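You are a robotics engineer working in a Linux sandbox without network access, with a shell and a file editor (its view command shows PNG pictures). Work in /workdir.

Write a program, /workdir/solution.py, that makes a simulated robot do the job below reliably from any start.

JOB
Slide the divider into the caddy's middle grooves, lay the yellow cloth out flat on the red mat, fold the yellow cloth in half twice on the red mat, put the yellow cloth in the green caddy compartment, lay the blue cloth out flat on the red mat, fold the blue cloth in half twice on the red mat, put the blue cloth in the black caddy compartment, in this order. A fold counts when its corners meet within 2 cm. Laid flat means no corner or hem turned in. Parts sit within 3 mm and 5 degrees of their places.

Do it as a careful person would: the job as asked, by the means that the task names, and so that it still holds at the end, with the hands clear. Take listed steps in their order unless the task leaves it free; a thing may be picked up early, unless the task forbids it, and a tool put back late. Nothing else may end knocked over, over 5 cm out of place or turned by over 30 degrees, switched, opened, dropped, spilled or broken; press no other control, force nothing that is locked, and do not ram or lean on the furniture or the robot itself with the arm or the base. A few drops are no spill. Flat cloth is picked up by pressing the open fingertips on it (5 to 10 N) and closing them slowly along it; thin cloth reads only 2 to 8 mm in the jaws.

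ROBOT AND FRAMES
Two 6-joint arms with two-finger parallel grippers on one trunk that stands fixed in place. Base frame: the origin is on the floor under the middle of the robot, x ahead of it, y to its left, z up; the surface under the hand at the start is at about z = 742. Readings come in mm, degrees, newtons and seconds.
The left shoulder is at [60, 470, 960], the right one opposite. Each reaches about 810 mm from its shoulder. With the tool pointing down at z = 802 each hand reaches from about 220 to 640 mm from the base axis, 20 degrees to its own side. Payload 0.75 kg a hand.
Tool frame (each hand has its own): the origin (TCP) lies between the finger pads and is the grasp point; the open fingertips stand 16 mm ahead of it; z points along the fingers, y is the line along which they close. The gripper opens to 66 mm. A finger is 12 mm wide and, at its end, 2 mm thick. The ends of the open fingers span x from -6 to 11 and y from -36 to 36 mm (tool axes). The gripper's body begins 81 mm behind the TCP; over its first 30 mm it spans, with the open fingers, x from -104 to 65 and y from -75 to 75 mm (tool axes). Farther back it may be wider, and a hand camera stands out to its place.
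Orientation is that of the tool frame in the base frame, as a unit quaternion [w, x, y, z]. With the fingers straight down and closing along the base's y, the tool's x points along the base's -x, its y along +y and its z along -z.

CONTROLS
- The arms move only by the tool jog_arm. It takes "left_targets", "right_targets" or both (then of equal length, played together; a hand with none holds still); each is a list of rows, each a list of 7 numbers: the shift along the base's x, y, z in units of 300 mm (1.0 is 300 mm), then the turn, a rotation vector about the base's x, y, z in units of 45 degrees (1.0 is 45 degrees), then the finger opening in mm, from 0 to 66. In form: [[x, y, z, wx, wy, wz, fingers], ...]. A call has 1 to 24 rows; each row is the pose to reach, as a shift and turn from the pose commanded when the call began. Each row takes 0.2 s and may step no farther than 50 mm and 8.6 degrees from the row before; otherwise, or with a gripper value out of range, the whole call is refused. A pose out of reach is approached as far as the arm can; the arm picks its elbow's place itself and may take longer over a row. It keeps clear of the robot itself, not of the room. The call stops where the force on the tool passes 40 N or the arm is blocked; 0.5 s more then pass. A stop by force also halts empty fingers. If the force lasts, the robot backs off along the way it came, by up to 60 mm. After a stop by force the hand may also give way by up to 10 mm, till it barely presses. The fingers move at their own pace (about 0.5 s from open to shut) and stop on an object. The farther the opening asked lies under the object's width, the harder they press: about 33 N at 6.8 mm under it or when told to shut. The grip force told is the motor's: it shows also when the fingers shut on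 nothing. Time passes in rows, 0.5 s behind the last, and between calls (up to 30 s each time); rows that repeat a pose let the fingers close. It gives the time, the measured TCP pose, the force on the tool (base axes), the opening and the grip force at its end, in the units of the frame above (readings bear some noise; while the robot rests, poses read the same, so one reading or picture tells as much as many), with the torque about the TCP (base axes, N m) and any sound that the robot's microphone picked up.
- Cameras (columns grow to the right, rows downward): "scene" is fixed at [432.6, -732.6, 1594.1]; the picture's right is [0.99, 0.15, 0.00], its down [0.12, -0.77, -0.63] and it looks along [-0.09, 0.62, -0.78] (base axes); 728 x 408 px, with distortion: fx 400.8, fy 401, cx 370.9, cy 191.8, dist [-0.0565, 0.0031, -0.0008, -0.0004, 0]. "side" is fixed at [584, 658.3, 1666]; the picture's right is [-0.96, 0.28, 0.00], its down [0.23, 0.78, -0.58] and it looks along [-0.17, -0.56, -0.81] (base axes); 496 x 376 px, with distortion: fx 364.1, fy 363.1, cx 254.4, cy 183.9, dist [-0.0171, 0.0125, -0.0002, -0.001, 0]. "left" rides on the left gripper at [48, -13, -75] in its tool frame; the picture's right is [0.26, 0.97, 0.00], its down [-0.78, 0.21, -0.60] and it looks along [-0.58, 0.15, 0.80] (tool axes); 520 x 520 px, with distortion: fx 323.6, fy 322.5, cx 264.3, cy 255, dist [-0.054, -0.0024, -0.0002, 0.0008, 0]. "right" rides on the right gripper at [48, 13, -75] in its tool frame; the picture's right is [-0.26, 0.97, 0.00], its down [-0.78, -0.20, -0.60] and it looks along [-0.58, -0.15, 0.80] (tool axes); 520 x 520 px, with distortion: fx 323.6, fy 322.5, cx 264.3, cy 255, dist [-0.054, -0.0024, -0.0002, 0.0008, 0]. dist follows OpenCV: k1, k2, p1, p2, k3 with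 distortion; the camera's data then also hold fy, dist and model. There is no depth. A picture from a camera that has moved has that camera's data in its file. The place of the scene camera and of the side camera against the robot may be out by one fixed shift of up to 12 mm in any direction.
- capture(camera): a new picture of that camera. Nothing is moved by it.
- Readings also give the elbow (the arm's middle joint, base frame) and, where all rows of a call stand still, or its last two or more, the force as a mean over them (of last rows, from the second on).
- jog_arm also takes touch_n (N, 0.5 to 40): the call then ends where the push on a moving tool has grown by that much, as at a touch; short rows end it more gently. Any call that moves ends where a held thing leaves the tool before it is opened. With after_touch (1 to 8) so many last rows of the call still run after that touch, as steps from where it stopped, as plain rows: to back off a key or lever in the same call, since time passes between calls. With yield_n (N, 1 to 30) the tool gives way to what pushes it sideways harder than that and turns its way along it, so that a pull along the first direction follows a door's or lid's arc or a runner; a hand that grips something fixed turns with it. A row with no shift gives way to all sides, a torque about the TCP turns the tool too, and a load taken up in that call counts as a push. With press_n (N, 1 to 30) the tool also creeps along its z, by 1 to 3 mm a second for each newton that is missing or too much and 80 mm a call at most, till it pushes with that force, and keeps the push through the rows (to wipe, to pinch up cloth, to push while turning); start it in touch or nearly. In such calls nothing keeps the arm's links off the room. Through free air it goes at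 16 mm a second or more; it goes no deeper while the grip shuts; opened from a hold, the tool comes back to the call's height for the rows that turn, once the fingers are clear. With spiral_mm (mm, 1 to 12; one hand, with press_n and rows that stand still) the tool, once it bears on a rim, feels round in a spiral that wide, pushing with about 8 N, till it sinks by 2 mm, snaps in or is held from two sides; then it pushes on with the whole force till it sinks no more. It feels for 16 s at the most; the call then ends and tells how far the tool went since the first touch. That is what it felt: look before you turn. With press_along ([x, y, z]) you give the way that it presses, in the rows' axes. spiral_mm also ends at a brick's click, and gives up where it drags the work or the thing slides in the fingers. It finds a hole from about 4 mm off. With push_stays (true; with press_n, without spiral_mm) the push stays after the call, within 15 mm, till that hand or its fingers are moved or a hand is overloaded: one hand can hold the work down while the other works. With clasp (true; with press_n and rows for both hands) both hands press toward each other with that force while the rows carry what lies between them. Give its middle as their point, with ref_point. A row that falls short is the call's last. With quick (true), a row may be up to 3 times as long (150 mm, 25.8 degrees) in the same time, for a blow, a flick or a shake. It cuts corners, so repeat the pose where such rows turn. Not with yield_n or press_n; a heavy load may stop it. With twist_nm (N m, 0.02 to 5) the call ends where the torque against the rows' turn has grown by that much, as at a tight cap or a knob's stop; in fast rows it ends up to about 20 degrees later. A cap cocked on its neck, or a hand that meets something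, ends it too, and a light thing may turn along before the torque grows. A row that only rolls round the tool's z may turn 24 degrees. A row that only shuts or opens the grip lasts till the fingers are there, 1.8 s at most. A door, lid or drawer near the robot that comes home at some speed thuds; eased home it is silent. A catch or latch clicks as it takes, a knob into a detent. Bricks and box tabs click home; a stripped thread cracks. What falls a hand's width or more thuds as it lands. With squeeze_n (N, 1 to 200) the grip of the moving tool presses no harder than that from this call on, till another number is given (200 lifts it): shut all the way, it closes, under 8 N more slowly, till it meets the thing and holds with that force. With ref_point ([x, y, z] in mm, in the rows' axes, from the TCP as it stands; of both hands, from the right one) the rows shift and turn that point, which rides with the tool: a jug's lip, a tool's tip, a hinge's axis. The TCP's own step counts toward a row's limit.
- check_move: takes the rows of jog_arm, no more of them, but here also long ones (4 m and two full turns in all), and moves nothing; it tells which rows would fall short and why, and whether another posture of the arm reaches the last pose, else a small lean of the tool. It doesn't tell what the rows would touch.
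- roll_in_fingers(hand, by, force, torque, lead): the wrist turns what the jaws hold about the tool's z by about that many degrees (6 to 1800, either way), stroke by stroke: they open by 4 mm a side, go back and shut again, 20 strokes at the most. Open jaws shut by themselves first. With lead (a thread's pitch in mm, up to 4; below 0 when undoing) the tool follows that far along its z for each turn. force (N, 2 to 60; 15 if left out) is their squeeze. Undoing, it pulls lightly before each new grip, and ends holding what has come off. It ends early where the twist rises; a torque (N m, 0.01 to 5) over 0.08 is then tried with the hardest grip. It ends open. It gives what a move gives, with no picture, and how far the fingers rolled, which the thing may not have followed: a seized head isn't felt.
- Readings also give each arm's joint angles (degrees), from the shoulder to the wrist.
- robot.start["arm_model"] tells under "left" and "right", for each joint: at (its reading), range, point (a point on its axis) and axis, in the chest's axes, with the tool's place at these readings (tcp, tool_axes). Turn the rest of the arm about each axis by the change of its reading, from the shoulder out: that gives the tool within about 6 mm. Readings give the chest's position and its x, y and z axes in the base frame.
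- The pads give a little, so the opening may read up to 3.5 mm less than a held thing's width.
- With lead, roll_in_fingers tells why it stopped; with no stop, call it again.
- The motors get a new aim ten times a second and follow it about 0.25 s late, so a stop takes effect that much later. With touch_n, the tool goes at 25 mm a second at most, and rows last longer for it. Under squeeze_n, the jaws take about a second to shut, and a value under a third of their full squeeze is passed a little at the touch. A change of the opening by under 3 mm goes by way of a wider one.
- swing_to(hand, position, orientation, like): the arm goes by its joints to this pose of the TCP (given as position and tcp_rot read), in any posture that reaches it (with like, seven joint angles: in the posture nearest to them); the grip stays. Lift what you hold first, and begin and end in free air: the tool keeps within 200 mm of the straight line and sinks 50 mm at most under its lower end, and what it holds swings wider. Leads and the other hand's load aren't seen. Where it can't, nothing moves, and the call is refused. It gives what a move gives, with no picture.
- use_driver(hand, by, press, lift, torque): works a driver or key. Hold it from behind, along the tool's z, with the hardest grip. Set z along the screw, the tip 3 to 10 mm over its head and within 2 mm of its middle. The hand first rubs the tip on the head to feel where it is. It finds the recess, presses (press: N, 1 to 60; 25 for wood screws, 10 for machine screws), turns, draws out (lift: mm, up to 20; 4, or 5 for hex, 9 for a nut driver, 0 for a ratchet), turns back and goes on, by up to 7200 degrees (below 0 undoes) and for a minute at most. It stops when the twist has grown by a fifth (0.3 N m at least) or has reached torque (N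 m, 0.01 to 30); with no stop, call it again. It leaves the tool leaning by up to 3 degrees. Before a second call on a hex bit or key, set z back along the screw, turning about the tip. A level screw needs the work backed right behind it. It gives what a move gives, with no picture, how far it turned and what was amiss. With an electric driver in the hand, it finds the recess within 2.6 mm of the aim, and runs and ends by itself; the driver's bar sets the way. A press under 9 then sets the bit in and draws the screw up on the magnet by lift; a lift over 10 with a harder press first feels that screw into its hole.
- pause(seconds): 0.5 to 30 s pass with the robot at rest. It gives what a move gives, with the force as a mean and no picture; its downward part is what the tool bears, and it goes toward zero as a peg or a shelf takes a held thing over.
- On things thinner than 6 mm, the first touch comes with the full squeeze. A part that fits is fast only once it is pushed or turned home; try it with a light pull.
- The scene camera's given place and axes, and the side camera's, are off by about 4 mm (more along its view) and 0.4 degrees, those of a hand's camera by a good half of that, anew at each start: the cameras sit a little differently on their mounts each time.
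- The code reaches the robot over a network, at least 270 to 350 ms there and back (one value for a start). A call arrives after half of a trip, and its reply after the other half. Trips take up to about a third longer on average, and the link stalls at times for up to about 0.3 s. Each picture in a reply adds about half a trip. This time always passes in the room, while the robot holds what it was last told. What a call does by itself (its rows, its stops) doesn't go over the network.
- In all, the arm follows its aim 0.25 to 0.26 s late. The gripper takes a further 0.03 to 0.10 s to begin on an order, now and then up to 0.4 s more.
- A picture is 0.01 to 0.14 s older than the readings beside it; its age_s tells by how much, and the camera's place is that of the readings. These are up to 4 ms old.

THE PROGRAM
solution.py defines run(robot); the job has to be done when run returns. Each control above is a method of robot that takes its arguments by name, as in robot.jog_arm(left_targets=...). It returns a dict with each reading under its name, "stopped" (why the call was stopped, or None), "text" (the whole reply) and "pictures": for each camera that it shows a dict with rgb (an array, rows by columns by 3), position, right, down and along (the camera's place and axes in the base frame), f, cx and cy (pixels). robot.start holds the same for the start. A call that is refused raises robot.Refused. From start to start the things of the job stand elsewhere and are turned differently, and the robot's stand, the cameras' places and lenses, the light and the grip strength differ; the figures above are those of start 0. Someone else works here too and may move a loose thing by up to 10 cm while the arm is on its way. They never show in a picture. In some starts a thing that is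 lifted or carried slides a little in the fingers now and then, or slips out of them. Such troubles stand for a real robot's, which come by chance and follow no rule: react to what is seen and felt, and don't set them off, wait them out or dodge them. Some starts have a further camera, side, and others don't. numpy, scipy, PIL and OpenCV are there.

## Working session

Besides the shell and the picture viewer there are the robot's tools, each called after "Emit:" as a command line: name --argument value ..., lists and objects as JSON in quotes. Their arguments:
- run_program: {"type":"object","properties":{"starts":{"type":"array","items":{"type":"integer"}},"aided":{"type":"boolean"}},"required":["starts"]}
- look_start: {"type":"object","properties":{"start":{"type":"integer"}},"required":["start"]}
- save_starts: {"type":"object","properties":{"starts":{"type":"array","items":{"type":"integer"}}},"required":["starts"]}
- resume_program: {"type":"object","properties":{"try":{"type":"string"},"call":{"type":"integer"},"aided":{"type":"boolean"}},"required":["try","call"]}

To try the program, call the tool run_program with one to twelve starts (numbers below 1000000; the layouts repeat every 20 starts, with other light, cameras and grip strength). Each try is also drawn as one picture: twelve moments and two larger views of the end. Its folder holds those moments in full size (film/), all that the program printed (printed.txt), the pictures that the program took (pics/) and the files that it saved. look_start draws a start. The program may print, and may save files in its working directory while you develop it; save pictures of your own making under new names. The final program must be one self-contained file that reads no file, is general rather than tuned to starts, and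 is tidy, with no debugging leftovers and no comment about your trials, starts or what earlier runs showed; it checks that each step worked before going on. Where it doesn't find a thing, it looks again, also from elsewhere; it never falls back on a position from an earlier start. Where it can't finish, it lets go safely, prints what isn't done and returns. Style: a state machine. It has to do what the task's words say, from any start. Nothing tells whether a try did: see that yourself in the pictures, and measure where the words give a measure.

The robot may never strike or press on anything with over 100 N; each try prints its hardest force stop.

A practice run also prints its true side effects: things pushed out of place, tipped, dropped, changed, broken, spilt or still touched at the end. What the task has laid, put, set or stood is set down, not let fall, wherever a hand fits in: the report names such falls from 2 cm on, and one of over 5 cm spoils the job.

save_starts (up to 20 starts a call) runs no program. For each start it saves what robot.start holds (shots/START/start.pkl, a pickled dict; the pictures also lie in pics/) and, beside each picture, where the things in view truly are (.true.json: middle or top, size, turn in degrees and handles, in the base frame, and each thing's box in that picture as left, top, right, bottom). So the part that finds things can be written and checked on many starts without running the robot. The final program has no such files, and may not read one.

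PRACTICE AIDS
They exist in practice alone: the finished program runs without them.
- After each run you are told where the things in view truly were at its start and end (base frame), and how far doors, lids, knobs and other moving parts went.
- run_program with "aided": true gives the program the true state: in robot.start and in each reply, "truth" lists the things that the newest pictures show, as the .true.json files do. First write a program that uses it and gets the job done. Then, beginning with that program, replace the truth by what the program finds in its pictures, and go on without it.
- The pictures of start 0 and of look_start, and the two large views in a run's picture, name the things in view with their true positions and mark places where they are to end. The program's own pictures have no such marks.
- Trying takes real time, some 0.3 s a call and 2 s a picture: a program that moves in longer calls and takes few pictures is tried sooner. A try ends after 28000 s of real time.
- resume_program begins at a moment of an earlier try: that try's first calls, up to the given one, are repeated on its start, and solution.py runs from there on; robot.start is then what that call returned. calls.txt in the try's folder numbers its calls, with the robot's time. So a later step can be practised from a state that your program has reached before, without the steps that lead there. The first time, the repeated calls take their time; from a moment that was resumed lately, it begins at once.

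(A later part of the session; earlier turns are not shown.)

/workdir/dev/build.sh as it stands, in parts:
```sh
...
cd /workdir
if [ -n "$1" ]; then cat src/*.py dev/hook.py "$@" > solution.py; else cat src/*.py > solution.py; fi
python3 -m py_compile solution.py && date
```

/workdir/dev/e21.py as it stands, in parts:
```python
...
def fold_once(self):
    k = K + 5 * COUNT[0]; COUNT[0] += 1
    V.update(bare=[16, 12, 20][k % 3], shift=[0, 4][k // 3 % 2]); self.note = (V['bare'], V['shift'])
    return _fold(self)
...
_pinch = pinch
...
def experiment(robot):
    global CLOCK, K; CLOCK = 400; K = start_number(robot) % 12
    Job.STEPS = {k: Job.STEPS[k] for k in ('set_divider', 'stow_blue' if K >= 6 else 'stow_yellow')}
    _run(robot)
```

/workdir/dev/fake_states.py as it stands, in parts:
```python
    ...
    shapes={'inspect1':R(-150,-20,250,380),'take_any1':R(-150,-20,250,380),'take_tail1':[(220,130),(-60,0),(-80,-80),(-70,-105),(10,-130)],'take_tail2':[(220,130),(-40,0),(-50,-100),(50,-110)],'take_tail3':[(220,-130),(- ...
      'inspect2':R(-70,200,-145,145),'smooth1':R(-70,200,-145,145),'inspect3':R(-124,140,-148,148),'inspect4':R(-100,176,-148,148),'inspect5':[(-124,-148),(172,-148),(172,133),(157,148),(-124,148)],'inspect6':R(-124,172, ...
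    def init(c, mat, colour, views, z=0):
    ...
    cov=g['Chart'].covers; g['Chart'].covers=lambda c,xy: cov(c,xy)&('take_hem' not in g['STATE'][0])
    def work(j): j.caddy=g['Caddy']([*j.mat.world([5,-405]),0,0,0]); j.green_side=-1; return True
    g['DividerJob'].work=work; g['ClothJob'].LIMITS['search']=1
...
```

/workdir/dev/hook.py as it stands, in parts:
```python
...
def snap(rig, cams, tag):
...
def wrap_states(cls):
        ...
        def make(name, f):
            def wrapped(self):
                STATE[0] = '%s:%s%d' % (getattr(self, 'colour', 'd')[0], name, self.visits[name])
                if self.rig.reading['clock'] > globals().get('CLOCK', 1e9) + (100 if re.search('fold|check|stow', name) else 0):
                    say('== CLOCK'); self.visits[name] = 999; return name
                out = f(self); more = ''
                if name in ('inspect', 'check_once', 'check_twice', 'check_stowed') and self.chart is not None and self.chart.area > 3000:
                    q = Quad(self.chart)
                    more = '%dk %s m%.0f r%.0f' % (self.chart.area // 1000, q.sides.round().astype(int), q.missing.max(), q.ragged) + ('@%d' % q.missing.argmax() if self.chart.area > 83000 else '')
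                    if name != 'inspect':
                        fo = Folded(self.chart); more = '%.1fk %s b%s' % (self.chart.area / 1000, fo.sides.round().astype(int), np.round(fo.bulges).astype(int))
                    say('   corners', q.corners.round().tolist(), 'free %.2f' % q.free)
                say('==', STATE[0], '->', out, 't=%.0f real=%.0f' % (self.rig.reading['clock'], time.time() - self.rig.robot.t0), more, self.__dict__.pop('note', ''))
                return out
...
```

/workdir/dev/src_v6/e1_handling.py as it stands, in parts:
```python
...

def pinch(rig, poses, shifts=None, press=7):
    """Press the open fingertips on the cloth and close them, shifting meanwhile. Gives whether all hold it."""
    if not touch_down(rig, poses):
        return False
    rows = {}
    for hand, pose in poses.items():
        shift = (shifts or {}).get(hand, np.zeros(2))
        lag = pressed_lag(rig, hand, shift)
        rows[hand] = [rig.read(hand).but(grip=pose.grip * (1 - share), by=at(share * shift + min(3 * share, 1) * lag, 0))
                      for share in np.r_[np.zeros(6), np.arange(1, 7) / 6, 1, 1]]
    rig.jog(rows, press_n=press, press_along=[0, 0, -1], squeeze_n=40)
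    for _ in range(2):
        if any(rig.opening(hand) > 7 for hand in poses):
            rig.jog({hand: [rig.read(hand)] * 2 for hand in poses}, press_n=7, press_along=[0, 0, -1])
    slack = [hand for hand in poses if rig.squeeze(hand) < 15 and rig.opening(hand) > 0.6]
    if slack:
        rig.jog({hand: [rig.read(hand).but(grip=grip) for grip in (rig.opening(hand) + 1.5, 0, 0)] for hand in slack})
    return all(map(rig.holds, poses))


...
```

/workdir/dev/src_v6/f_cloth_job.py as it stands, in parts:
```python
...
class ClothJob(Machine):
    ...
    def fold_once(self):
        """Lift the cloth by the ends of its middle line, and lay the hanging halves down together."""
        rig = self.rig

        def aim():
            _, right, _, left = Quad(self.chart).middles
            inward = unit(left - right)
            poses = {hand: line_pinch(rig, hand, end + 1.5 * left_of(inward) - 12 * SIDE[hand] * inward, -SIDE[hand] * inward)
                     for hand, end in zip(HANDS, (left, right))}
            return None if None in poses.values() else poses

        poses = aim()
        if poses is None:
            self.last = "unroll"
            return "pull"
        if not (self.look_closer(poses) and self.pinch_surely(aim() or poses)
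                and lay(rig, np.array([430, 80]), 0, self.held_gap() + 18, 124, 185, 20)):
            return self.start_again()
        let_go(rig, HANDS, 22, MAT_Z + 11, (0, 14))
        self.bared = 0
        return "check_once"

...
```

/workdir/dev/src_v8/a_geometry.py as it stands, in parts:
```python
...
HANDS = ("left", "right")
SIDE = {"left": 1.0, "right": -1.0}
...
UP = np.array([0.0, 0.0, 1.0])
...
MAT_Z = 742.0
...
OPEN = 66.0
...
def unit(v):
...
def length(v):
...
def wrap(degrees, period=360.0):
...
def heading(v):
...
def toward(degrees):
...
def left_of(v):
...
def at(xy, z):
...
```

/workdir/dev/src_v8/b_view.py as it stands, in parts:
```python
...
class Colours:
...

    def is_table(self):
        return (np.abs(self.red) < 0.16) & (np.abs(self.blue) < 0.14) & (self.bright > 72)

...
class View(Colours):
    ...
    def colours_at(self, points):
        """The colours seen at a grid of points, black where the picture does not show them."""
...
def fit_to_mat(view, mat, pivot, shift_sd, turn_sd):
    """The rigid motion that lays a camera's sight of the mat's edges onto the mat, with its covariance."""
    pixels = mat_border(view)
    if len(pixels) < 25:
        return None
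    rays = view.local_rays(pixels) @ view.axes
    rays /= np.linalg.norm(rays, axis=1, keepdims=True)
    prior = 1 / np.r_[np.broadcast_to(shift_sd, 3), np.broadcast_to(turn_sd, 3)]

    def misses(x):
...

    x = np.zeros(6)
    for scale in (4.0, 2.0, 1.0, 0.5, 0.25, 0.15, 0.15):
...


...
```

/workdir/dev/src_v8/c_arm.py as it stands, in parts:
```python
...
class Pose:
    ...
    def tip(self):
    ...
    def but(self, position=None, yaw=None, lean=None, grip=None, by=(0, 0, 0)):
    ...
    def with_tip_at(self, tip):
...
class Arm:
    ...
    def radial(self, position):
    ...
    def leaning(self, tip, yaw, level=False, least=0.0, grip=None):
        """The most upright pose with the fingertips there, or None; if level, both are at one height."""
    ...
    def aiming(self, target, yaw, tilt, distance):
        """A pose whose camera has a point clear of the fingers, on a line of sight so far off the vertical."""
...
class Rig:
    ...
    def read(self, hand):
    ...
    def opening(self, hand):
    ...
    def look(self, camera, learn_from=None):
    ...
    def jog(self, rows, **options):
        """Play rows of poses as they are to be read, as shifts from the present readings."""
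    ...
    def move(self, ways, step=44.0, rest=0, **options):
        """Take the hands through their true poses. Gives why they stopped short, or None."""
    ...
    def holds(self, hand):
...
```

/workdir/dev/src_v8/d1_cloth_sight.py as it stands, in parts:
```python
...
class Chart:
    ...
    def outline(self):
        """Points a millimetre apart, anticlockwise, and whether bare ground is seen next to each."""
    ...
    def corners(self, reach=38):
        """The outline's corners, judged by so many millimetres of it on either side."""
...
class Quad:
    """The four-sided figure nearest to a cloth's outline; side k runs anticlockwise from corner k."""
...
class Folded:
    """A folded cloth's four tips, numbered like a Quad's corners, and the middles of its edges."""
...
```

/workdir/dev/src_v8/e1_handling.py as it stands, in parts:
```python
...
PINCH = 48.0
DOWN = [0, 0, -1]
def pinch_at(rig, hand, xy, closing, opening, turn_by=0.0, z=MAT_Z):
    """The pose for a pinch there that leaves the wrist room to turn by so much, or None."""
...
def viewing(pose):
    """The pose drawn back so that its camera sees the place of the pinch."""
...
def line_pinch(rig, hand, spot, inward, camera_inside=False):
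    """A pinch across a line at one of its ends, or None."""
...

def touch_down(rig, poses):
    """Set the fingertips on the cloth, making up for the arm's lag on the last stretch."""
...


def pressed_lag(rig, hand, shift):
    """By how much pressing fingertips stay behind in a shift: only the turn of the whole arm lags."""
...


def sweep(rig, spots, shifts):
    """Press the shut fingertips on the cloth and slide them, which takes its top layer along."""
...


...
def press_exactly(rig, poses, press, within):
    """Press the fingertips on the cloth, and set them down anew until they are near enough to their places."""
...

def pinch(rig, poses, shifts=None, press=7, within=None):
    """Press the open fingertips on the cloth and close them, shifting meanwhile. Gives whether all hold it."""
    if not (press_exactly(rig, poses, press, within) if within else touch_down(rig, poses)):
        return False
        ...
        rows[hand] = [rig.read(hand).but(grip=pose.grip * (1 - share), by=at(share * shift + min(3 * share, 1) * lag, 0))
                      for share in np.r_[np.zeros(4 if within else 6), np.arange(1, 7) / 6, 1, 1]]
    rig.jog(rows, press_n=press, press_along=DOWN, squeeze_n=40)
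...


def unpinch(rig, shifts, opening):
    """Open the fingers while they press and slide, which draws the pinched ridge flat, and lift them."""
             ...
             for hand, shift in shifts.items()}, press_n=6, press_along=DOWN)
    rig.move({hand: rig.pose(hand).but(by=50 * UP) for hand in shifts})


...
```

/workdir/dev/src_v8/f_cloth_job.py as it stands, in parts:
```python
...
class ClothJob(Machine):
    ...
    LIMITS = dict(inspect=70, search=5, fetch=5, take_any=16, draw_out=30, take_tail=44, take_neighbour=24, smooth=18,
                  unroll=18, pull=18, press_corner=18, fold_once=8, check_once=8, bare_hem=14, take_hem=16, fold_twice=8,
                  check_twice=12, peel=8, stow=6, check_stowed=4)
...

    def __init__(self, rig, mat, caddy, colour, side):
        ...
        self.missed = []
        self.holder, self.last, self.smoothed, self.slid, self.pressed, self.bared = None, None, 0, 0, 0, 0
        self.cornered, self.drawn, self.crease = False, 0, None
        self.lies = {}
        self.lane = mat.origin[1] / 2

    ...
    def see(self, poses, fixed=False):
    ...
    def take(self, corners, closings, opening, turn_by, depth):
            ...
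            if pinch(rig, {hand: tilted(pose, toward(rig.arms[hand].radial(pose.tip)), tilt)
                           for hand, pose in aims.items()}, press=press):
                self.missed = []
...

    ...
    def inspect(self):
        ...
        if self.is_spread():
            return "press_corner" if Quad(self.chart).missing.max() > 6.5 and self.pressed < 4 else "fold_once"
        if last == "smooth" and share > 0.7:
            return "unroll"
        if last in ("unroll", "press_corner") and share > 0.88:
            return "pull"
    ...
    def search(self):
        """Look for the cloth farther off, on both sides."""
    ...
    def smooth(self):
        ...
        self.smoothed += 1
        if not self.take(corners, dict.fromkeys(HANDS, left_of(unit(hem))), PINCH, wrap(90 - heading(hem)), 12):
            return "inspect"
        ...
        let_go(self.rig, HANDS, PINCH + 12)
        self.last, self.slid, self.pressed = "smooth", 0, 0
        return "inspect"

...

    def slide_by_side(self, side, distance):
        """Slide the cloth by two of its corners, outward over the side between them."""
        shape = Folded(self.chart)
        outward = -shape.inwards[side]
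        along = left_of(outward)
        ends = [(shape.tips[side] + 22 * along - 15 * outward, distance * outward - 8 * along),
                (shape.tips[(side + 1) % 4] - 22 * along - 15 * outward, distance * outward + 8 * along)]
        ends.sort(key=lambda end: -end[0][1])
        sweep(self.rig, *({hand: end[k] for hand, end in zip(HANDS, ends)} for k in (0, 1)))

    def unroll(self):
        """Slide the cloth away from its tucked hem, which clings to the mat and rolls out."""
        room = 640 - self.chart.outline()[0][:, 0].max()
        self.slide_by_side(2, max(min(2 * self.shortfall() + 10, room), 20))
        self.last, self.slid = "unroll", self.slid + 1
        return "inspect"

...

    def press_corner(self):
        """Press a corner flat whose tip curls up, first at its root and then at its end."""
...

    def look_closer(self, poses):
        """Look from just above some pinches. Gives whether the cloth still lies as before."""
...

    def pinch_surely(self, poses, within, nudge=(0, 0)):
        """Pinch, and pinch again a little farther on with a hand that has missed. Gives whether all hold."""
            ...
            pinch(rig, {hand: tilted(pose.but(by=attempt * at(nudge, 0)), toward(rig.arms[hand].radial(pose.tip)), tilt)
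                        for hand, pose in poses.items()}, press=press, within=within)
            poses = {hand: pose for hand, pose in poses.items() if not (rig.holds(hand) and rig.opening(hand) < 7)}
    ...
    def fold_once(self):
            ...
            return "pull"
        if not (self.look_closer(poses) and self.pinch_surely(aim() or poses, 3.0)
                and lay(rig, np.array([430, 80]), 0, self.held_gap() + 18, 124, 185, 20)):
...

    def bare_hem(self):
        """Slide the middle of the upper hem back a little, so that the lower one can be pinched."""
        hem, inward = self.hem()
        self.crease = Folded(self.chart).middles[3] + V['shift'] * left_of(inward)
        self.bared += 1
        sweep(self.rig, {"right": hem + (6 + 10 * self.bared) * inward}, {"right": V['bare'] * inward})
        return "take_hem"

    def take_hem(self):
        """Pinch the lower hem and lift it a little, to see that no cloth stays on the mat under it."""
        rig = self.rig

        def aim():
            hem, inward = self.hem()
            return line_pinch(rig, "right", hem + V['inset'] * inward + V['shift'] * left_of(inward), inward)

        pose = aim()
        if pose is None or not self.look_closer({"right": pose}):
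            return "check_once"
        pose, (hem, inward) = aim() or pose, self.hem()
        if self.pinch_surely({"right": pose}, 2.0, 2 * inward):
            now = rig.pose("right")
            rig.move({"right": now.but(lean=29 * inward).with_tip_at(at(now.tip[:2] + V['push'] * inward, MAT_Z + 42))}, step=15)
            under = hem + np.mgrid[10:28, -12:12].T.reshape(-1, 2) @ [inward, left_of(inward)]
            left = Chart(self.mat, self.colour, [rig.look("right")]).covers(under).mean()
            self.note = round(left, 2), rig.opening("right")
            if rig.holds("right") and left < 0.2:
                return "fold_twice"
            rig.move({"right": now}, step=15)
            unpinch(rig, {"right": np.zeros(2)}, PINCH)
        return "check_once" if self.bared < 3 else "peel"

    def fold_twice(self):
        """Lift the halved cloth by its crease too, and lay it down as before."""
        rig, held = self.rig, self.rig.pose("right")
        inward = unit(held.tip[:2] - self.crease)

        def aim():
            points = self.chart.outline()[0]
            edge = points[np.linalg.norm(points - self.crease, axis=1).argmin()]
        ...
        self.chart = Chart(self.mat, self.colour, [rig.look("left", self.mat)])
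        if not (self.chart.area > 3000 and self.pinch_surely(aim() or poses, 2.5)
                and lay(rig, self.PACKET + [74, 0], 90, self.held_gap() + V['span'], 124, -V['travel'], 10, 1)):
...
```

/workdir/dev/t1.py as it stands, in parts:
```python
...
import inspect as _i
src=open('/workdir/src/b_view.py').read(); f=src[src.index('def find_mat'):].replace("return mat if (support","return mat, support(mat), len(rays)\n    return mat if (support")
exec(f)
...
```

```bash
cd /workdir; python3 - <<'E'
import re
p='src/e1_handling.py'; s=open(p).read()
a=s.index('def touch_down'); b=s.index('def pressed_lag')
s=s[:a]+'''def touch_down(rig, poses, slopes=None, heights=(38, 19, 0)):
    """Glide the fingertips onto the cloth. No joint turns back on the way, so each stretch makes up for the last one's lag."""
    outs = {hand: toward(rig.arms[hand].radial(pose.tip)) for hand, pose in poses.items()}
    slopes = slopes or {hand: 0.3 * (out + SIDE[hand] * left_of(out)) for hand, out in outs.items()}
    for height in heights:
        ways = {hand: [pose.but(by=at(height * slopes[hand], height))] for hand, pose in poses.items()}
        if height == heights[0]:
            ways = {hand: [way[0].but(by=at(22 * unit(slopes[hand]), 52))] + way for hand, way in ways.items()}
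        if rig.move(ways, step=30 if height == heights[0] else 7):
            return False
        if any(length((rig.pose(hand).tip - way[-1].tip)[:2]) > 20 for hand, way in ways.items()):
            return False
    return True


def lift_off(rig, hands, height=70):
    rig.move({hand: rig.pose(hand).but(by=height * UP) for hand in hands})


'''+s[b:]
a=s.index('def sweep'); b=s.index('def pinch(rig')
s=s[:a]+'''def wiping(rig, hand, spot, shift):
    """The pose of shut fingertips at a spot, from which they can slide by a shift, or None."""
    outermost = max(spot, spot + shift, key=lambda xy: length(xy - rig.arms[hand].shoulder[:2]))
    pose = rig.arms[hand].leaning(at(outermost, MAT_Z + 1), -SIDE[hand] * 60, grip=3.0)
    return pose and pose.with_tip_at(at(spot, MAT_Z + 1))


def sweep(rig, poses, shifts, rest=3):
    """Press the fingertips on the cloth and slide them, which takes its top layer along."""
    if None in poses.values():
        return
    if touch_down(rig, poses):
        count = max(math.ceil(max(map(length, shifts.values())) / 9), 4)
        steps = [(0, 0)] * rest + [(k / count, min(k / 2, 1)) for k in range(1, count + 1)] + [(1, 1), (1, 0.3)]
        rig.jog({hand: [rig.read(hand).but(by=at(share * shift + lead * pressed_lag(rig, hand, shift), 0))
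                        for share, lead in steps] for hand, shift in shifts.items()}, press_n=4, press_along=DOWN)
    lift_off(rig, poses)


V = dict(bare=22, open=48, inset=-1.5, crease=3, span=8, push=8, shift=0, travel=220)


'''+s[b:]
s=s.replace("def pinch(rig, poses, shifts=None, press=7, within=None):","def pinch(rig, poses, shifts=None, press=7):")
s=s.replace("    if not (press_exactly(rig, poses, press, within) if within else touch_down(rig, poses)):","    if not touch_down(rig, poses):")
s=s.replace("np.zeros(4 if within else 6)","np.zeros(6)")
s=s.replace("    rig.move({hand: rig.pose(hand).but(by=50 * UP) for hand in shifts})","    lift_off(rig, shifts, 50)")
open(p,'w').write(s)

p='src/f_cloth_job.py'; s=open(p).read()
s=s.replace("press_corner=18, fold_once","comb=24, turn_out=18, fold_once")
s=s.replace("""        self.holder, self.last, self.smoothed, self.slid, self.pressed, self.bared = None, None, 0, 0, 0, 0
        self.cornered, self.drawn, self.crease = False, 0, None
""","""        self.holder, self.last, self.smoothed, self.slid, self.bared = None, None, 0, 0, 0
        self.cornered, self.drawn, self.crease = False, 0, None
        self.tended = np.zeros(4, int)
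""")
s=s.replace("""            return "press_corner" if Quad(self.chart).missing.max() > 6.5 and self.pressed < 4 else "fold_once"
""","""            worst = self.worst_corner()
            return "fold_once" if worst is None else ("comb", "turn_out")[self.tended[worst] % 2]
""")
s=s.replace('("unroll", "press_corner")','("unroll", "corner")')
s=s.replace("""        self.last, self.slid, self.pressed = "smooth", 0, 0
""","""        self.last, self.slid, self.tended = "smooth", 0, np.zeros(4, int)
""")
s=s.replace("PINCH, wrap(90 - heading(hem)), 12):","PINCH, wrap(90 - heading(hem)), 10):")
a=s.index('    def slide_by_side'); b=s.index('    def unroll')
s=s[:a]+'''    def slide_by_side(self, side, distance):
        """Slide the cloth by two of its corners, outward over the side between them, squaring it up on the way."""
        shape = Folded(self.chart)
        outward, tips = -shape.inwards[side], shape.tips[[side, side + 1]]
        along, ahead = left_of(outward), tips[:, 0] * np.sign(outward[0])
        astray = self.lane - (tips + distance * outward)[:, 1].mean()
        aside = np.clip(astray - np.clip(astray, -12, 12), -0.4 * distance, 0.4 * distance)
        poses, shifts = {}, {}
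        for hand in HANDS:
            k = np.argmax(SIDE[hand] * tips[:, 1])
            inside = along * (1 - 2 * k)
            shifts[hand] = (distance + np.clip(ahead.max() - ahead[k] - 15, 0, 45)) * outward - 8 * inside + [0, aside]
            poses[hand] = wiping(self.rig, hand, tips[k] + 22 * inside - 15 * outward, shifts[hand])
        sweep(self.rig, poses, shifts)

'''+s[b:]
a=s.index('    def press_corner'); b=s.index('    def look_closer')
s=s[:a]+'''    def worst_corner(self):
        """The number of the spread cloth's corner that most needs turning out, or None."""
        excess = Quad(self.chart).missing - np.select([self.tended == 0, self.tended < 4], [6.5, 8.5], 99)
        return int(excess.argmax()) if excess.max() > 0 else None

    def tend_corner(self):
        """The hand for the worst corner, the place where its tip belongs, the way inward, and how much is missing."""
        quad, worst = Quad(self.chart), self.worst_corner()
        self.last = "corner"
        self.tended[worst] += 1
        self.note = worst, quad.missing.round().tolist()
        corner = quad.corners[worst]
        return "right" if worst in (1, 2) else "left", corner, unit(self.chart.middle - corner), quad.missing[worst]

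    def comb(self):
        """Lay down a corner that curls up: skim outward over it, and press on its tip."""
        rig, (hand, corner, inward, _) = self.rig, self.tend_corner()
        pose = pinch_at(rig, hand, corner + 5 * inward, inward, 3.0)
        if pose and touch_down(rig, {hand: pose}, {hand: 3 * inward}, (30, 15, 6, 0)):
            rig.jog({hand: [rig.read(hand)] * 12}, press_n=8, press_along=DOWN)
        lift_off(rig, [hand])
        return "inspect"

    def turn_out(self):
        """Free a corner that is folded under or over: roll it inward, then draw its tip back out."""
        rig, (hand, corner, inward, missing) = self.rig, self.tend_corner()
        pose = wiping(rig, hand, corner + (missing + 6) * inward, 28 * inward)
        sweep(rig, {hand: pose}, {hand: 28 * inward})
        if pose and self.see({hand: viewing(pose).but(grip=OPEN)}):
            points = self.chart.outline()[0]
            front = points[points @ inward < (points @ inward).min() + 3]
            spot = front.mean(axis=0) + max(np.ptp(front @ left_of(inward)) / 2 - 8, 4) * inward
            shift = corner - 12 * inward - spot
            sweep(rig, {hand: wiping(rig, hand, spot, shift)}, {hand: shift}, rest=8)
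        return "inspect"

'''+s[b:]
s=s.replace("def pinch_surely(self, poses, within, nudge=(0, 0)):","def pinch_surely(self, poses, nudge=(0, 0)):").replace(", press=press, within=within)",", press=press)")
s=s.replace("self.pinch_surely(aim() or poses, 3.0)","self.pinch_surely(aim() or poses)").replace("self.pinch_surely(aim() or poses, 2.5)","self.pinch_surely(aim() or poses)")
a=s.index('    def bare_hem'); b=s.index('    def fold_twice')
s=s[:a]+'''    def bare_hem(self):
        """Slide the middle of the upper hem back a little, so that the lower one can be pinched."""
        hem, inward = self.hem()
        self.crease = Folded(self.chart).middles[3] + V['shift'] * left_of(inward)
        pose = line_pinch(self.rig, "right", hem + V['shift'] * left_of(inward) + (22 + 8 * self.bared) * inward, inward)
        sweep(self.rig, {"right": pose and pose.but(grip=V['open'])}, {"right": (18 if self.bared else V['bare']) * inward})
        self.bared += 1
        return "take_hem"

    def take_hem(self):
        """Pinch the lower hem and lift it a little, to see that no cloth stays on the mat under it."""
        rig, before = self.rig, self.hem()[0]

        def aim():
            hem, inward = self.hem()
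            return line_pinch(rig, "right", hem + V['inset'] * inward + V['shift'] * left_of(inward), inward)

        pose = aim()
        if pose is None or not self.look_closer({"right": pose}):
            return "check_once"
        pose, (hem, inward) = aim() or pose, self.hem()
        self.note = [round((hem - before) @ inward, 1)]
        if (hem - before) @ inward > 9 and self.bared < 3:
            return "bare_hem"
        if self.pinch_surely({"right": pose}, 2 * inward):
            now = rig.pose("right")
            for _ in range(2):
                rig.move({"right": now.but(lean=29 * inward).with_tip_at(at(now.tip[:2] + V['push'] * inward, MAT_Z + 36))}, step=15)
            under = hem + np.moveaxis(np.mgrid[6:30, -10:10], 0, -1) @ [inward, left_of(inward)]
            seen = rig.look("right").colours_at(np.dstack([under, np.full(under.shape[:2], MAT_Z)]))
            left = ((seen.bright > 12) & ~seen.is_shaded_mat()).sum() / max((seen.bright > 12).sum(), 1)
            self.note += round(left, 2), (seen.bright > 12).sum(), rig.opening("right")
            if rig.holds("right") and left < 0.25:
                return "fold_twice"
            rig.move({"right": now}, step=15)
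            unpinch(rig, {"right": np.zeros(2)}, PINCH)
        return "check_once" if self.bared < 3 else "peel"

'''+s[b:]
open(p,'w').write(s)
p='src/b_view.py'; s=open(p).read()
s=s.replace('''    def is_table(self):''','''    def is_shaded_mat(self):
        return (self.red > 0.58) & (self.blue > -0.42) & (self.blue < 0.12)

    def is_table(self):''')
open(p,'w').write(s)

s=open('dev/e21.py').read()
s=s.replace("V.update(bare=[16, 12, 20][k % 3], shift=[0, 4][k // 3 % 2]); self.note = (V['bare'], V['shift'])","V.update(bare=[24, 22, 30][k % 3], open=[3, 48, 48][k % 3], shift=[0, 6][k // 3 % 2]); self.note = (V['open'], V['bare'], V['shift'])")
s=s.replace("def pinch(rig, poses, shifts=None, press=7, within=None):\n    out = _pinch(rig, poses, shifts, press, within)","def pinch(rig, poses, shifts=None, press=7):\n    out = _pinch(rig, poses, shifts, press)")
s=s.replace("CLOCK = 400","CLOCK = 410")
s+='''ClothJob.LIMITS['peel'] = 0
_tend = ClothJob.tend_corner
def tend_corner(self):
    out = _tend(self); hand, corner, inward, _ = out; self.tending = out
    corner_shot(self, 'before'); return out
def corner_shot(self, tag):
    hand, corner, inward, _ = self.tending; rig = self.rig
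    if not rig.move({hand: rig.arms[hand].aiming(at(corner + 10 * inward, MAT_Z), rig.arms[hand].radial(corner), 35, 160)}):
        snap(rig, [hand], 'closeup %s %.0f %.0f 744' % (tag, *(corner + 10 * inward)))
ClothJob.tend_corner = tend_corner
'''
open('dev/e23.py','w').write(s)
s=open('dev/hook.py').read()
s=s.replace("(100 if re.search('fold|check|stow', name) else 0)","(200 if re.search('hem|twice|check|stow', name) else 80 if re.search('fold|comb|turn_out', name) or getattr(self, 'last', '') == 'corner' else 0)")
open('dev/hook.py','w').write(s)
s=open('dev/fake_states.py').read()
s=s.replace("'inspect6':R(-124,172,-148,148),","'inspect6':[(-124,-148),(172,-148),(172,133),(157,148),(-124,148)],'turn_out1':[(-124,-148),(172,-148),(172,120),(144,148),(-124,148)],'inspect8':R(-124,172,-148,148),")
s=s.replace("    def work(j):","    g['Colours'].is_shaded_mat=lambda c: c.bright>-1\n    def work(j):")
open('dev/fake_states.py','w').write(s)
E
dev/build.sh dev/e23.py; cd dev; G='==|Error|MOVE|REACH' timeout 500 python3 fake_states.py 1 8 2>&1 | cut -c1-170
```

```text
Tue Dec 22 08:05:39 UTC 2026
== d:find_mat1 -> set_divider t=11 real=2  
== d:set_divider1 -> stow_yellow t=11 real=2  
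== y:inspect1 -> take_any t=16 real=3 17k [131 131 131 131] m1 r1 
== y:take_any1 -> draw_out t=28 real=3  ([-9.0, 241.0], 0.3)
== y:draw_out1 -> take_tail t=45 real=3  
== y:take_tail1 -> take_neighbour t=71 real=4  (2.6, -0.1, 374)
== y:take_neighbour1 -> inspect t=99 real=5  
== y:inspect2 -> smooth t=102 real=5 78k [291 271 291 271] m1 r1 
== y:smooth1 -> inspect t=122 real=6  
== y:inspect3 -> unroll t=124 real=6 78k [297 265 297 265] m1 r1 
== y:unroll1 -> inspect t=136 real=6  
== y:inspect4 -> pull t=139 real=7 82k [297 277 297 277] m1 r1 
== y:pull1 -> inspect t=149 real=7  
== y:inspect5 -> comb t=152 real=7 88k [297 297 297 297] m11 r8@3 
== y:comb1 -> inspect t=168 real=7  (3, [1.0, 1.0, 1.0, 11.0])
== y:inspect6 -> turn_out t=171 real=7 88k [297 297 297 297] m11 r8@3 
== y:turn_out1 -> inspect t=196 real=8  (3, [1.0, 1.0, 1.0, 11.0])
== y:inspect7 -> fold_once t=199 real=8 88k [297 297 297 297] m1 r1@0 
== y:fold_once1 -> check_once t=225 real=9  (48, 22, 0)
== y:check_once1 -> bare_hem t=230 real=9 44.3k [148 295 147 295] b[1 1 1 1] [[148.0, 147.0], [148.0, 147.0]]
== y:bare_hem1 -> take_hem t=244 real=9  
== y:take_hem1 -> fold_twice t=257 real=10  [np.float64(0.0), np.float64(0.0), np.int64(480), 1.3]
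== y:fold_twice1 -> check_twice t=283 real=10  
== y:check_twice1 -> stow t=290 real=10 22.2k [148 147 147 147] b[1 1 1 1] 
== y:stow1 -> check_stowed t=326 real=11  
== y:check_stowed1 -> fetch t=331 real=11 34.6k [190 179 189 179] b[1 1 1 1] 
== y:check_stowed1 -> done t=337 real=12  
== d:find_mat1 -> set_divider t=12 real=1  
== d:set_divider1 -> stow_blue t=12 real=1  
== b:inspect1 -> take_any t=17 real=2 17k [131 131 131 131] m1 r1 
== b:take_any1 -> draw_out t=28 real=2  ([-16.0, 257.0], 0.3)
== b:draw_out1 -> take_tail t=45 real=2  
== b:take_tail1 -> take_neighbour t=72 real=3  (2.6, -0.1, 369)
== b:take_neighbour1 -> inspect t=100 real=3  
== b:inspect2 -> smooth t=102 real=4 78k [291 271 291 271] m1 r1 
== b:smooth1 -> inspect t=122 real=4  
== b:inspect3 -> unroll t=124 real=4 78k [297 265 297 265] m1 r1 
== b:unroll1 -> inspect t=136 real=4  
== b:inspect4 -> pull t=139 real=4 82k [297 277 297 277] m1 r1 
== b:pull1 -> inspect t=149 real=5  
== b:inspect5 -> comb t=152 real=5 88k [297 297 297 297] m11 r8@3 
== b:comb1 -> inspect t=167 real=5  (3, [1.0, 1.0, 1.0, 11.0])
== b:inspect6 -> turn_out t=171 real=5 88k [297 297 297 297] m11 r8@3 
== b:turn_out1 -> inspect t=195 real=5  (3, [1.0, 1.0, 1.0, 11.0])
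== b:inspect7 -> fold_once t=198 real=6 88k [297 297 297 297] m1 r1@0 
== b:fold_once1 -> check_once t=220 real=6  (48, 30, 0)
== b:check_once1 -> bare_hem t=225 real=6 44.3k [148 295 147 295] b[1 1 1 1] [[148.0, 147.0], [148.0, 147.0]]
== b:bare_hem1 -> take_hem t=240 real=7  
== b:take_hem1 -> fold_twice t=253 real=7  [np.float64(0.0), np.float64(0.0), np.int64(0), 1.3]
== b:fold_twice1 -> check_twice t=278 real=7  
== b:check_twice1 -> stow t=285 real=8 22.2k [148 147 147 147] b[1 1 1 1] 
== b:stow1 -> check_stowed t=321 real=10  
== b:check_stowed1 -> fetch t=326 real=10 34.6k [190 179 189 179] b[1 1 1 1] 
== b:check_stowed1 -> done t=333 real=10  
The job is done.

The job is done.
```

Emit:
run_program --starts '[182,198,199,200,201,202,203,204,205,207,208,209]' --aided true

```text
start 182: the program ran to its end; ended at 425 s after 213 calls; force stops 0; side effects: none; picture: runs/028_start182/film.png
truly, at the start (base frame, mm): divider middle [328.0, -243.0, 770.0], turned 5.0 degrees; yellow cloth middle [319.0, 320.0, 761.0]; red mat top [400.0, 0.0, 742.0], turned -90.0 degrees; green caddy compartment top [297.0, -405.0, 747.0], turned -90.0 degrees; blue cloth middle [538.0, 335.0, 757.0]; black caddy compartment top [513.0, -405.0, 747.0], turned -90.0 degrees; slotted rest middle [328.0, -243.0, 749.0], turned 5.0 degrees; wooden caddy middle [405.0, -405.0, 761.0], turned -90.0 degrees
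truly, at the end (base frame, mm): divider middle [400.0, -415.0, 771.0], turned 90.0 degrees; yellow cloth middle [332.0, 16.0, 746.0]; red mat top [400.0, 0.0, 742.0], turned -90.0 degrees; green caddy compartment top [292.0, -415.0, 747.0], turned -90.0 degrees; blue cloth middle [538.0, 335.0, 757.0]; black caddy compartment top [508.0, -416.0, 747.0], turned -90.0 degrees; wooden caddy middle [400.0, -415.0, 761.0], turned -90.0 degrees; slotted rest middle [329.0, -244.0, 749.0], turned 5.0 degrees; battery tea light middle [270.0, -660.0, 758.0], turned -90.0 degrees; toadstool roof middle [440.0, -715.0, 768.0], turned -90.0 degrees
Not done: laying out, folding and stowing the yellow cloth

start 198: the program ran to its end; ended at 578 s after 282 calls; force stops 0; side effects: none; picture: runs/028_start198/film.png
truly, at the start (base frame, mm): divider middle [372.0, -246.0, 770.0], turned -3.0 degrees; yellow cloth middle [319.0, 320.0, 761.0]; red mat top [400.0, 0.0, 742.0], turned -90.0 degrees; green caddy compartment top [297.0, -405.0, 747.0], turned -90.0 degrees; blue cloth middle [538.0, 335.0, 757.0]; black caddy compartment top [513.0, -405.0, 747.0], turned -90.0 degrees; slotted rest middle [372.0, -246.0, 749.0], turned -3.0 degrees
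truly, at the end (base frame, mm): divider middle [405.0, -407.0, 771.0], turned 90.0 degrees; yellow cloth middle [319.0, 319.0, 761.0]; red mat top [400.0, 0.0, 742.0], turned -90.0 degrees; green caddy compartment top [296.0, -406.0, 747.0], turned -90.0 degrees; blue cloth middle [436.0, 18.0, 747.0]; black caddy compartment top [512.0, -407.0, 747.0], turned -90.0 degrees; wooden caddy middle [404.0, -407.0, 761.0], turned -90.0 degrees; slotted rest middle [370.0, -249.0, 749.0], turned -3.0 degrees; battery tea light middle [270.0, -660.0, 758.0], turned -90.0 degrees
Not done: laying out, folding and stowing the blue cloth

start 199: the program ran to its end; ended at 416 s after 214 calls; force stops 0; side effects: none; picture: runs/028_start199/film.png
truly, at the start (base frame, mm): divider middle [347.0, -206.0, 770.0], turned 0.0 degrees; yellow cloth middle [369.0, 370.0, 761.0]; red mat top [450.0, 50.0, 742.0], turned -90.0 degrees; green caddy compartment top [347.0, -355.0, 747.0], turned -90.0 degrees; blue cloth middle [588.0, 385.0, 757.0]; black caddy compartment top [563.0, -355.0, 747.0], turned -90.0 degrees; slotted rest middle [347.0, -206.0, 749.0], turned 0.0 degrees; wooden caddy middle [455.0, -355.0, 761.0], turned -90.0 degrees
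truly, at the end (base frame, mm): divider middle [461.0, -361.0, 771.0], turned 90.0 degrees; yellow cloth middle [369.0, 369.0, 761.0]; red mat top [450.0, 50.0, 742.0], turned -90.0 degrees; green caddy compartment top [352.0, -361.0, 747.0], turned -90.0 degrees; blue cloth middle [434.0, 25.0, 748.0]; black caddy compartment top [568.0, -361.0, 747.0], turned -90.0 degrees; wooden caddy middle [460.0, -361.0, 761.0], turned -90.0 degrees; slotted rest middle [345.0, -211.0, 749.0], turned 0.0 degrees; battery tea light middle [320.0, -610.0, 758.0], turned -90.0 degrees; toadstool roof middle [490.0, -665.0, 768.0], turned -90.0 degrees; house wall middle [320.0, -705.0, 771.0], turned -90.0 degrees
Not done: laying out, folding and stowing the blue cloth

start 200: the program ran to its end; ended at 485 s after 240 calls; force stops 0; side effects: none; picture: runs/028_start200/film.png
truly, at the start (base frame, mm): divider middle [337.0, -197.0, 770.0], turned 7.0 degrees; yellow cloth middle [369.0, 370.0, 761.0]; red mat top [450.0, 50.0, 742.0], turned -90.0 degrees; green caddy compartment top [347.0, -355.0, 747.0], turned -90.0 degrees; blue cloth middle [588.0, 385.0, 757.0]; black caddy compartment top [563.0, -355.0, 747.0], turned -90.0 degrees; slotted rest middle [337.0, -197.0, 749.0], turned 7.0 degrees; wooden caddy middle [455.0, -355.0, 761.0], turned -90.0 degrees
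truly, at the end (base frame, mm): divider middle [458.0, -358.0, 771.0], turned 90.0 degrees; yellow cloth middle [369.0, 369.0, 761.0]; red mat top [450.0, 50.0, 742.0], turned -90.0 degrees; green caddy compartment top [349.0, -358.0, 747.0], turned -90.0 degrees; blue cloth middle [562.0, -352.0, 750.0]; black caddy compartment top [565.0, -358.0, 747.0], turned -90.0 degrees; wooden caddy middle [457.0, -358.0, 761.0], turned -90.0 degrees; slotted rest middle [337.0, -198.0, 749.0], turned 8.0 degrees; battery tea light middle [320.0, -610.0, 758.0], turned -90.0 degrees; house wall middle [320.0, -705.0, 771.0], turned -90.0 degrees; toadstool roof middle [490.0, -665.0, 768.0], turned -90.0 degrees
The job is done.

start 201: the program ran to its end; ended at 474 s after 236 calls; force stops 0; side effects: none; picture: runs/028_start201/film.png
truly, at the start (base frame, mm): divider middle [334.0, -242.0, 770.0], turned 2.0 degrees; yellow cloth middle [319.0, 320.0, 761.0]; red mat top [400.0, 0.0, 742.0], turned -90.0 degrees; green caddy compartment top [297.0, -405.0, 747.0], turned -90.0 degrees; blue cloth middle [538.0, 335.0, 757.0]; black caddy compartment top [513.0, -405.0, 747.0], turned -90.0 degrees; slotted rest middle [334.0, -242.0, 749.0], turned 2.0 degrees; wooden caddy middle [405.0, -405.0, 761.0], turned -90.0 degrees
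truly, at the end (base frame, mm): divider middle [405.0, -406.0, 771.0], turned 90.0 degrees; yellow cloth middle [319.0, 319.0, 761.0]; red mat top [400.0, 0.0, 742.0], turned -90.0 degrees; green caddy compartment top [296.0, -406.0, 747.0], turned -90.0 degrees; blue cloth middle [500.0, -407.0, 751.0]; black caddy compartment top [512.0, -406.0, 747.0], turned -90.0 degrees; wooden caddy middle [404.0, -406.0, 761.0], turned -90.0 degrees; slotted rest middle [334.0, -242.0, 749.0], turned 2.0 degrees; battery tea light middle [270.0, -660.0, 758.0], turned -90.0 degrees; toadstool roof middle [440.0, -715.0, 768.0], turned -90.0 degrees
The job is done.

start 202: the program ran to its end; ended at 420 s after 208 calls; force stops 0; side effects: none; picture: runs/028_start202/film.png
truly, at the start (base frame, mm): divider middle [328.0, -243.0, 770.0], turned 5.0 degrees; yellow cloth middle [319.0, 320.0, 761.0]; red mat top [400.0, 0.0, 742.0], turned -90.0 degrees; green caddy compartment top [297.0, -405.0, 747.0], turned -90.0 degrees; blue cloth middle [538.0, 335.0, 757.0]; black caddy compartment top [513.0, -405.0, 747.0], turned -90.0 degrees; slotted rest middle [328.0, -243.0, 749.0], turned 5.0 degrees
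truly, at the end (base frame, mm): divider middle [409.0, -409.0, 771.0], turned 90.0 degrees; yellow cloth middle [319.0, 319.0, 761.0]; red mat top [400.0, 0.0, 742.0], turned -90.0 degrees; green caddy compartment top [300.0, -408.0, 747.0], turned -90.0 degrees; blue cloth middle [413.0, 22.0, 747.0]; black caddy compartment top [516.0, -408.0, 747.0], turned -90.0 degrees; wooden caddy middle [408.0, -408.0, 761.0], turned -90.0 degrees; slotted rest middle [328.0, -245.0, 749.0], turned 5.0 degrees; battery tea light middle [270.0, -660.0, 758.0], turned -90.0 degrees
Not done: laying out, folding and stowing the blue cloth

start 203: the program ran to its end; ended at 535 s after 262 calls; force stops 0; side effects: none; picture: runs/028_start203/film.png
truly, at the start (base frame, mm): divider middle [308.0, -247.0, 770.0], turned -6.0 degrees; yellow cloth middle [319.0, 320.0, 761.0]; red mat top [400.0, 0.0, 742.0], turned -90.0 degrees; green caddy compartment top [297.0, -405.0, 747.0], turned -90.0 degrees; blue cloth middle [538.0, 335.0, 757.0]; black caddy compartment top [513.0, -405.0, 747.0], turned -90.0 degrees; slotted rest middle [308.0, -247.0, 749.0], turned -6.0 degrees; wooden caddy middle [405.0, -405.0, 761.0], turned -90.0 degrees
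truly, at the end (base frame, mm): divider middle [404.0, -407.0, 771.0], turned 90.0 degrees; yellow cloth middle [320.0, 319.0, 761.0]; red mat top [400.0, 0.0, 742.0], turned -90.0 degrees; green caddy compartment top [296.0, -406.0, 747.0], turned -90.0 degrees; blue cloth middle [425.0, 12.0, 747.0]; black caddy compartment top [512.0, -407.0, 747.0], turned -90.0 degrees; wooden caddy middle [404.0, -406.0, 761.0], turned -90.0 degrees; slotted rest middle [307.0, -249.0, 749.0], turned -6.0 degrees; battery tea light middle [270.0, -660.0, 758.0], turned -90.0 degrees
Not done: laying out, folding and stowing the blue cloth

start 204: the program ran to its end; ended at 438 s after 212 calls; force stops 0; side effects: none; picture: runs/028_start204/film.png
truly, at the start (base frame, mm): divider middle [459.0, -195.0, 770.0], turned 5.0 degrees; yellow cloth middle [369.0, 370.0, 761.0]; red mat top [450.0, 50.0, 742.0], turned -90.0 degrees; green caddy compartment top [347.0, -355.0, 747.0], turned -90.0 degrees; blue cloth middle [588.0, 385.0, 757.0]; black caddy compartment top [563.0, -355.0, 747.0], turned -90.0 degrees; slotted rest middle [459.0, -195.0, 749.0], turned 5.0 degrees; wooden caddy middle [455.0, -355.0, 761.0], turned -90.0 degrees
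truly, at the end (base frame, mm): divider middle [453.0, -358.0, 771.0], turned 90.0 degrees; yellow cloth middle [589.0, -84.0, 749.0]; red mat top [450.0, 50.0, 742.0], turned -90.0 degrees; green caddy compartment top [345.0, -358.0, 747.0], turned -90.0 degrees; blue cloth middle [588.0, 385.0, 757.0]; black caddy compartment top [561.0, -359.0, 747.0], turned -90.0 degrees; wooden caddy middle [453.0, -358.0, 761.0], turned -90.0 degrees; battery tea light middle [320.0, -610.0, 758.0], turned -90.0 degrees; slotted rest middle [459.0, -196.0, 749.0], turned 5.0 degrees; toadstool roof middle [490.0, -665.0, 768.0], turned -90.0 degrees; house wall middle [320.0, -705.0, 771.0], turned -90.0 degrees
Not done: laying out, folding and stowing the yellow cloth

start 205: the program ran to its end; ended at 600 s after 286 calls; force stops 0; side effects: none; picture: runs/028_start205/film.png
truly, at the start (base frame, mm): divider middle [311.0, -255.0, 770.0], turned 1.0 degrees; yellow cloth middle [319.0, 320.0, 761.0]; red mat top [400.0, 0.0, 742.0], turned -90.0 degrees; green caddy compartment top [297.0, -405.0, 747.0], turned -90.0 degrees; blue cloth middle [538.0, 335.0, 757.0]; black caddy compartment top [513.0, -405.0, 747.0], turned -90.0 degrees; slotted rest middle [311.0, -255.0, 749.0], turned 1.0 degrees; wooden caddy middle [405.0, -405.0, 761.0], turned -90.0 degrees
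truly, at the end (base frame, mm): divider middle [399.0, -418.0, 771.0], turned 90.0 degrees; yellow cloth middle [282.0, -416.0, 753.0]; red mat top [400.0, 0.0, 742.0], turned -90.0 degrees; green caddy compartment top [291.0, -418.0, 747.0], turned -90.0 degrees; blue cloth middle [538.0, 335.0, 757.0]; black caddy compartment top [507.0, -418.0, 747.0], turned -90.0 degrees; wooden caddy middle [399.0, -418.0, 761.0], turned -90.0 degrees; slotted rest middle [311.0, -256.0, 749.0], turned 1.0 degrees; battery tea light middle [270.0, -660.0, 758.0], turned -90.0 degrees; toadstool roof middle [440.0, -715.0, 768.0], turned -90.0 degrees
The job is done.

start 207: the program ran to its end; ended at 509 s after 255 calls; force stops 0; side effects: none; picture: runs/028_start207/film.png
truly, at the start (base frame, mm): divider middle [372.0, -253.0, 770.0], turned -2.0 degrees; yellow cloth middle [319.0, 320.0, 761.0]; red mat top [400.0, 0.0, 742.0], turned -90.0 degrees; green caddy compartment top [297.0, -405.0, 747.0], turned -90.0 degrees; blue cloth middle [538.0, 335.0, 757.0]; black caddy compartment top [513.0, -405.0, 747.0], turned -90.0 degrees; slotted rest middle [372.0, -253.0, 749.0], turned -2.0 degrees; wooden caddy middle [405.0, -405.0, 761.0], turned -90.0 degrees
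truly, at the end (base frame, mm): divider middle [405.0, -407.0, 771.0], turned 90.0 degrees; yellow cloth middle [285.0, -403.0, 750.0]; red mat top [400.0, 0.0, 742.0], turned -90.0 degrees; green caddy compartment top [296.0, -407.0, 747.0], turned -90.0 degrees; blue cloth middle [538.0, 335.0, 757.0]; black caddy compartment top [512.0, -407.0, 747.0], turned -90.0 degrees; wooden caddy middle [404.0, -407.0, 761.0], turned -90.0 degrees; slotted rest middle [372.0, -255.0, 749.0], turned -2.0 degrees; battery tea light middle [270.0, -660.0, 758.0], turned -90.0 degrees; toadstool roof middle [440.0, -715.0, 768.0], turned -90.0 degrees
The job is done.

start 208: the program ran to its end; ended at 538 s after 245 calls; force stops 0; side effects: none; picture: runs/028_start208/film.png
truly, at the start (base frame, mm): divider middle [326.0, -246.0, 770.0], turned -8.0 degrees; yellow cloth middle [319.0, 320.0, 761.0]; red mat top [400.0, 0.0, 742.0], turned -90.0 degrees; green caddy compartment top [297.0, -405.0, 747.0], turned -90.0 degrees; blue cloth middle [538.0, 335.0, 757.0]; black caddy compartment top [513.0, -405.0, 747.0], turned -90.0 degrees; slotted rest middle [326.0, -246.0, 749.0], turned -8.0 degrees; wooden caddy middle [405.0, -405.0, 761.0], turned -90.0 degrees
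truly, at the end (base frame, mm): divider middle [408.0, -407.0, 771.0], turned 90.0 degrees; yellow cloth middle [298.0, -405.0, 750.0]; red mat top [400.0, 0.0, 742.0], turned -90.0 degrees; green caddy compartment top [300.0, -407.0, 747.0], turned -90.0 degrees; blue cloth middle [538.0, 335.0, 757.0]; black caddy compartment top [516.0, -407.0, 747.0], turned -90.0 degrees; wooden caddy middle [408.0, -407.0, 761.0], turned -90.0 degrees; slotted rest middle [325.0, -247.0, 749.0], turned -8.0 degrees; battery tea light middle [270.0, -660.0, 758.0], turned -90.0 degrees; toadstool roof middle [440.0, -715.0, 768.0], turned -90.0 degrees
The job is done.

start 209: the program ran to its end; ended at 480 s after 238 calls; force stops 0; side effects: none; picture: runs/028_start209/film.png
truly, at the start (base frame, mm): divider middle [356.0, -261.0, 770.0], turned 1.0 degrees; yellow cloth middle [319.0, 320.0, 761.0]; red mat top [400.0, 0.0, 742.0], turned -90.0 degrees; green caddy compartment top [297.0, -405.0, 747.0], turned -90.0 degrees; blue cloth middle [538.0, 335.0, 757.0]; black caddy compartment top [513.0, -405.0, 747.0], turned -90.0 degrees; slotted rest middle [356.0, -261.0, 749.0], turned 1.0 degrees; wooden caddy middle [405.0, -405.0, 761.0], turned -90.0 degrees
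truly, at the end (base frame, mm): divider middle [403.0, -405.0, 771.0], turned 90.0 degrees; yellow cloth middle [430.0, 2.0, 748.0]; red mat top [400.0, 0.0, 742.0], turned -90.0 degrees; green caddy compartment top [295.0, -405.0, 747.0], turned -90.0 degrees; blue cloth middle [538.0, 335.0, 757.0]; black caddy compartment top [511.0, -406.0, 747.0], turned -90.0 degrees; wooden caddy middle [403.0, -406.0, 761.0], turned -90.0 degrees; slotted rest middle [355.0, -262.0, 749.0], turned 1.0 degrees; battery tea light middle [270.0, -660.0, 758.0], turned -90.0 degrees; toadstool roof middle [440.0, -715.0, 768.0], turned -90.0 degrees
Not done: laying out, folding and stowing the yellow cloth
```

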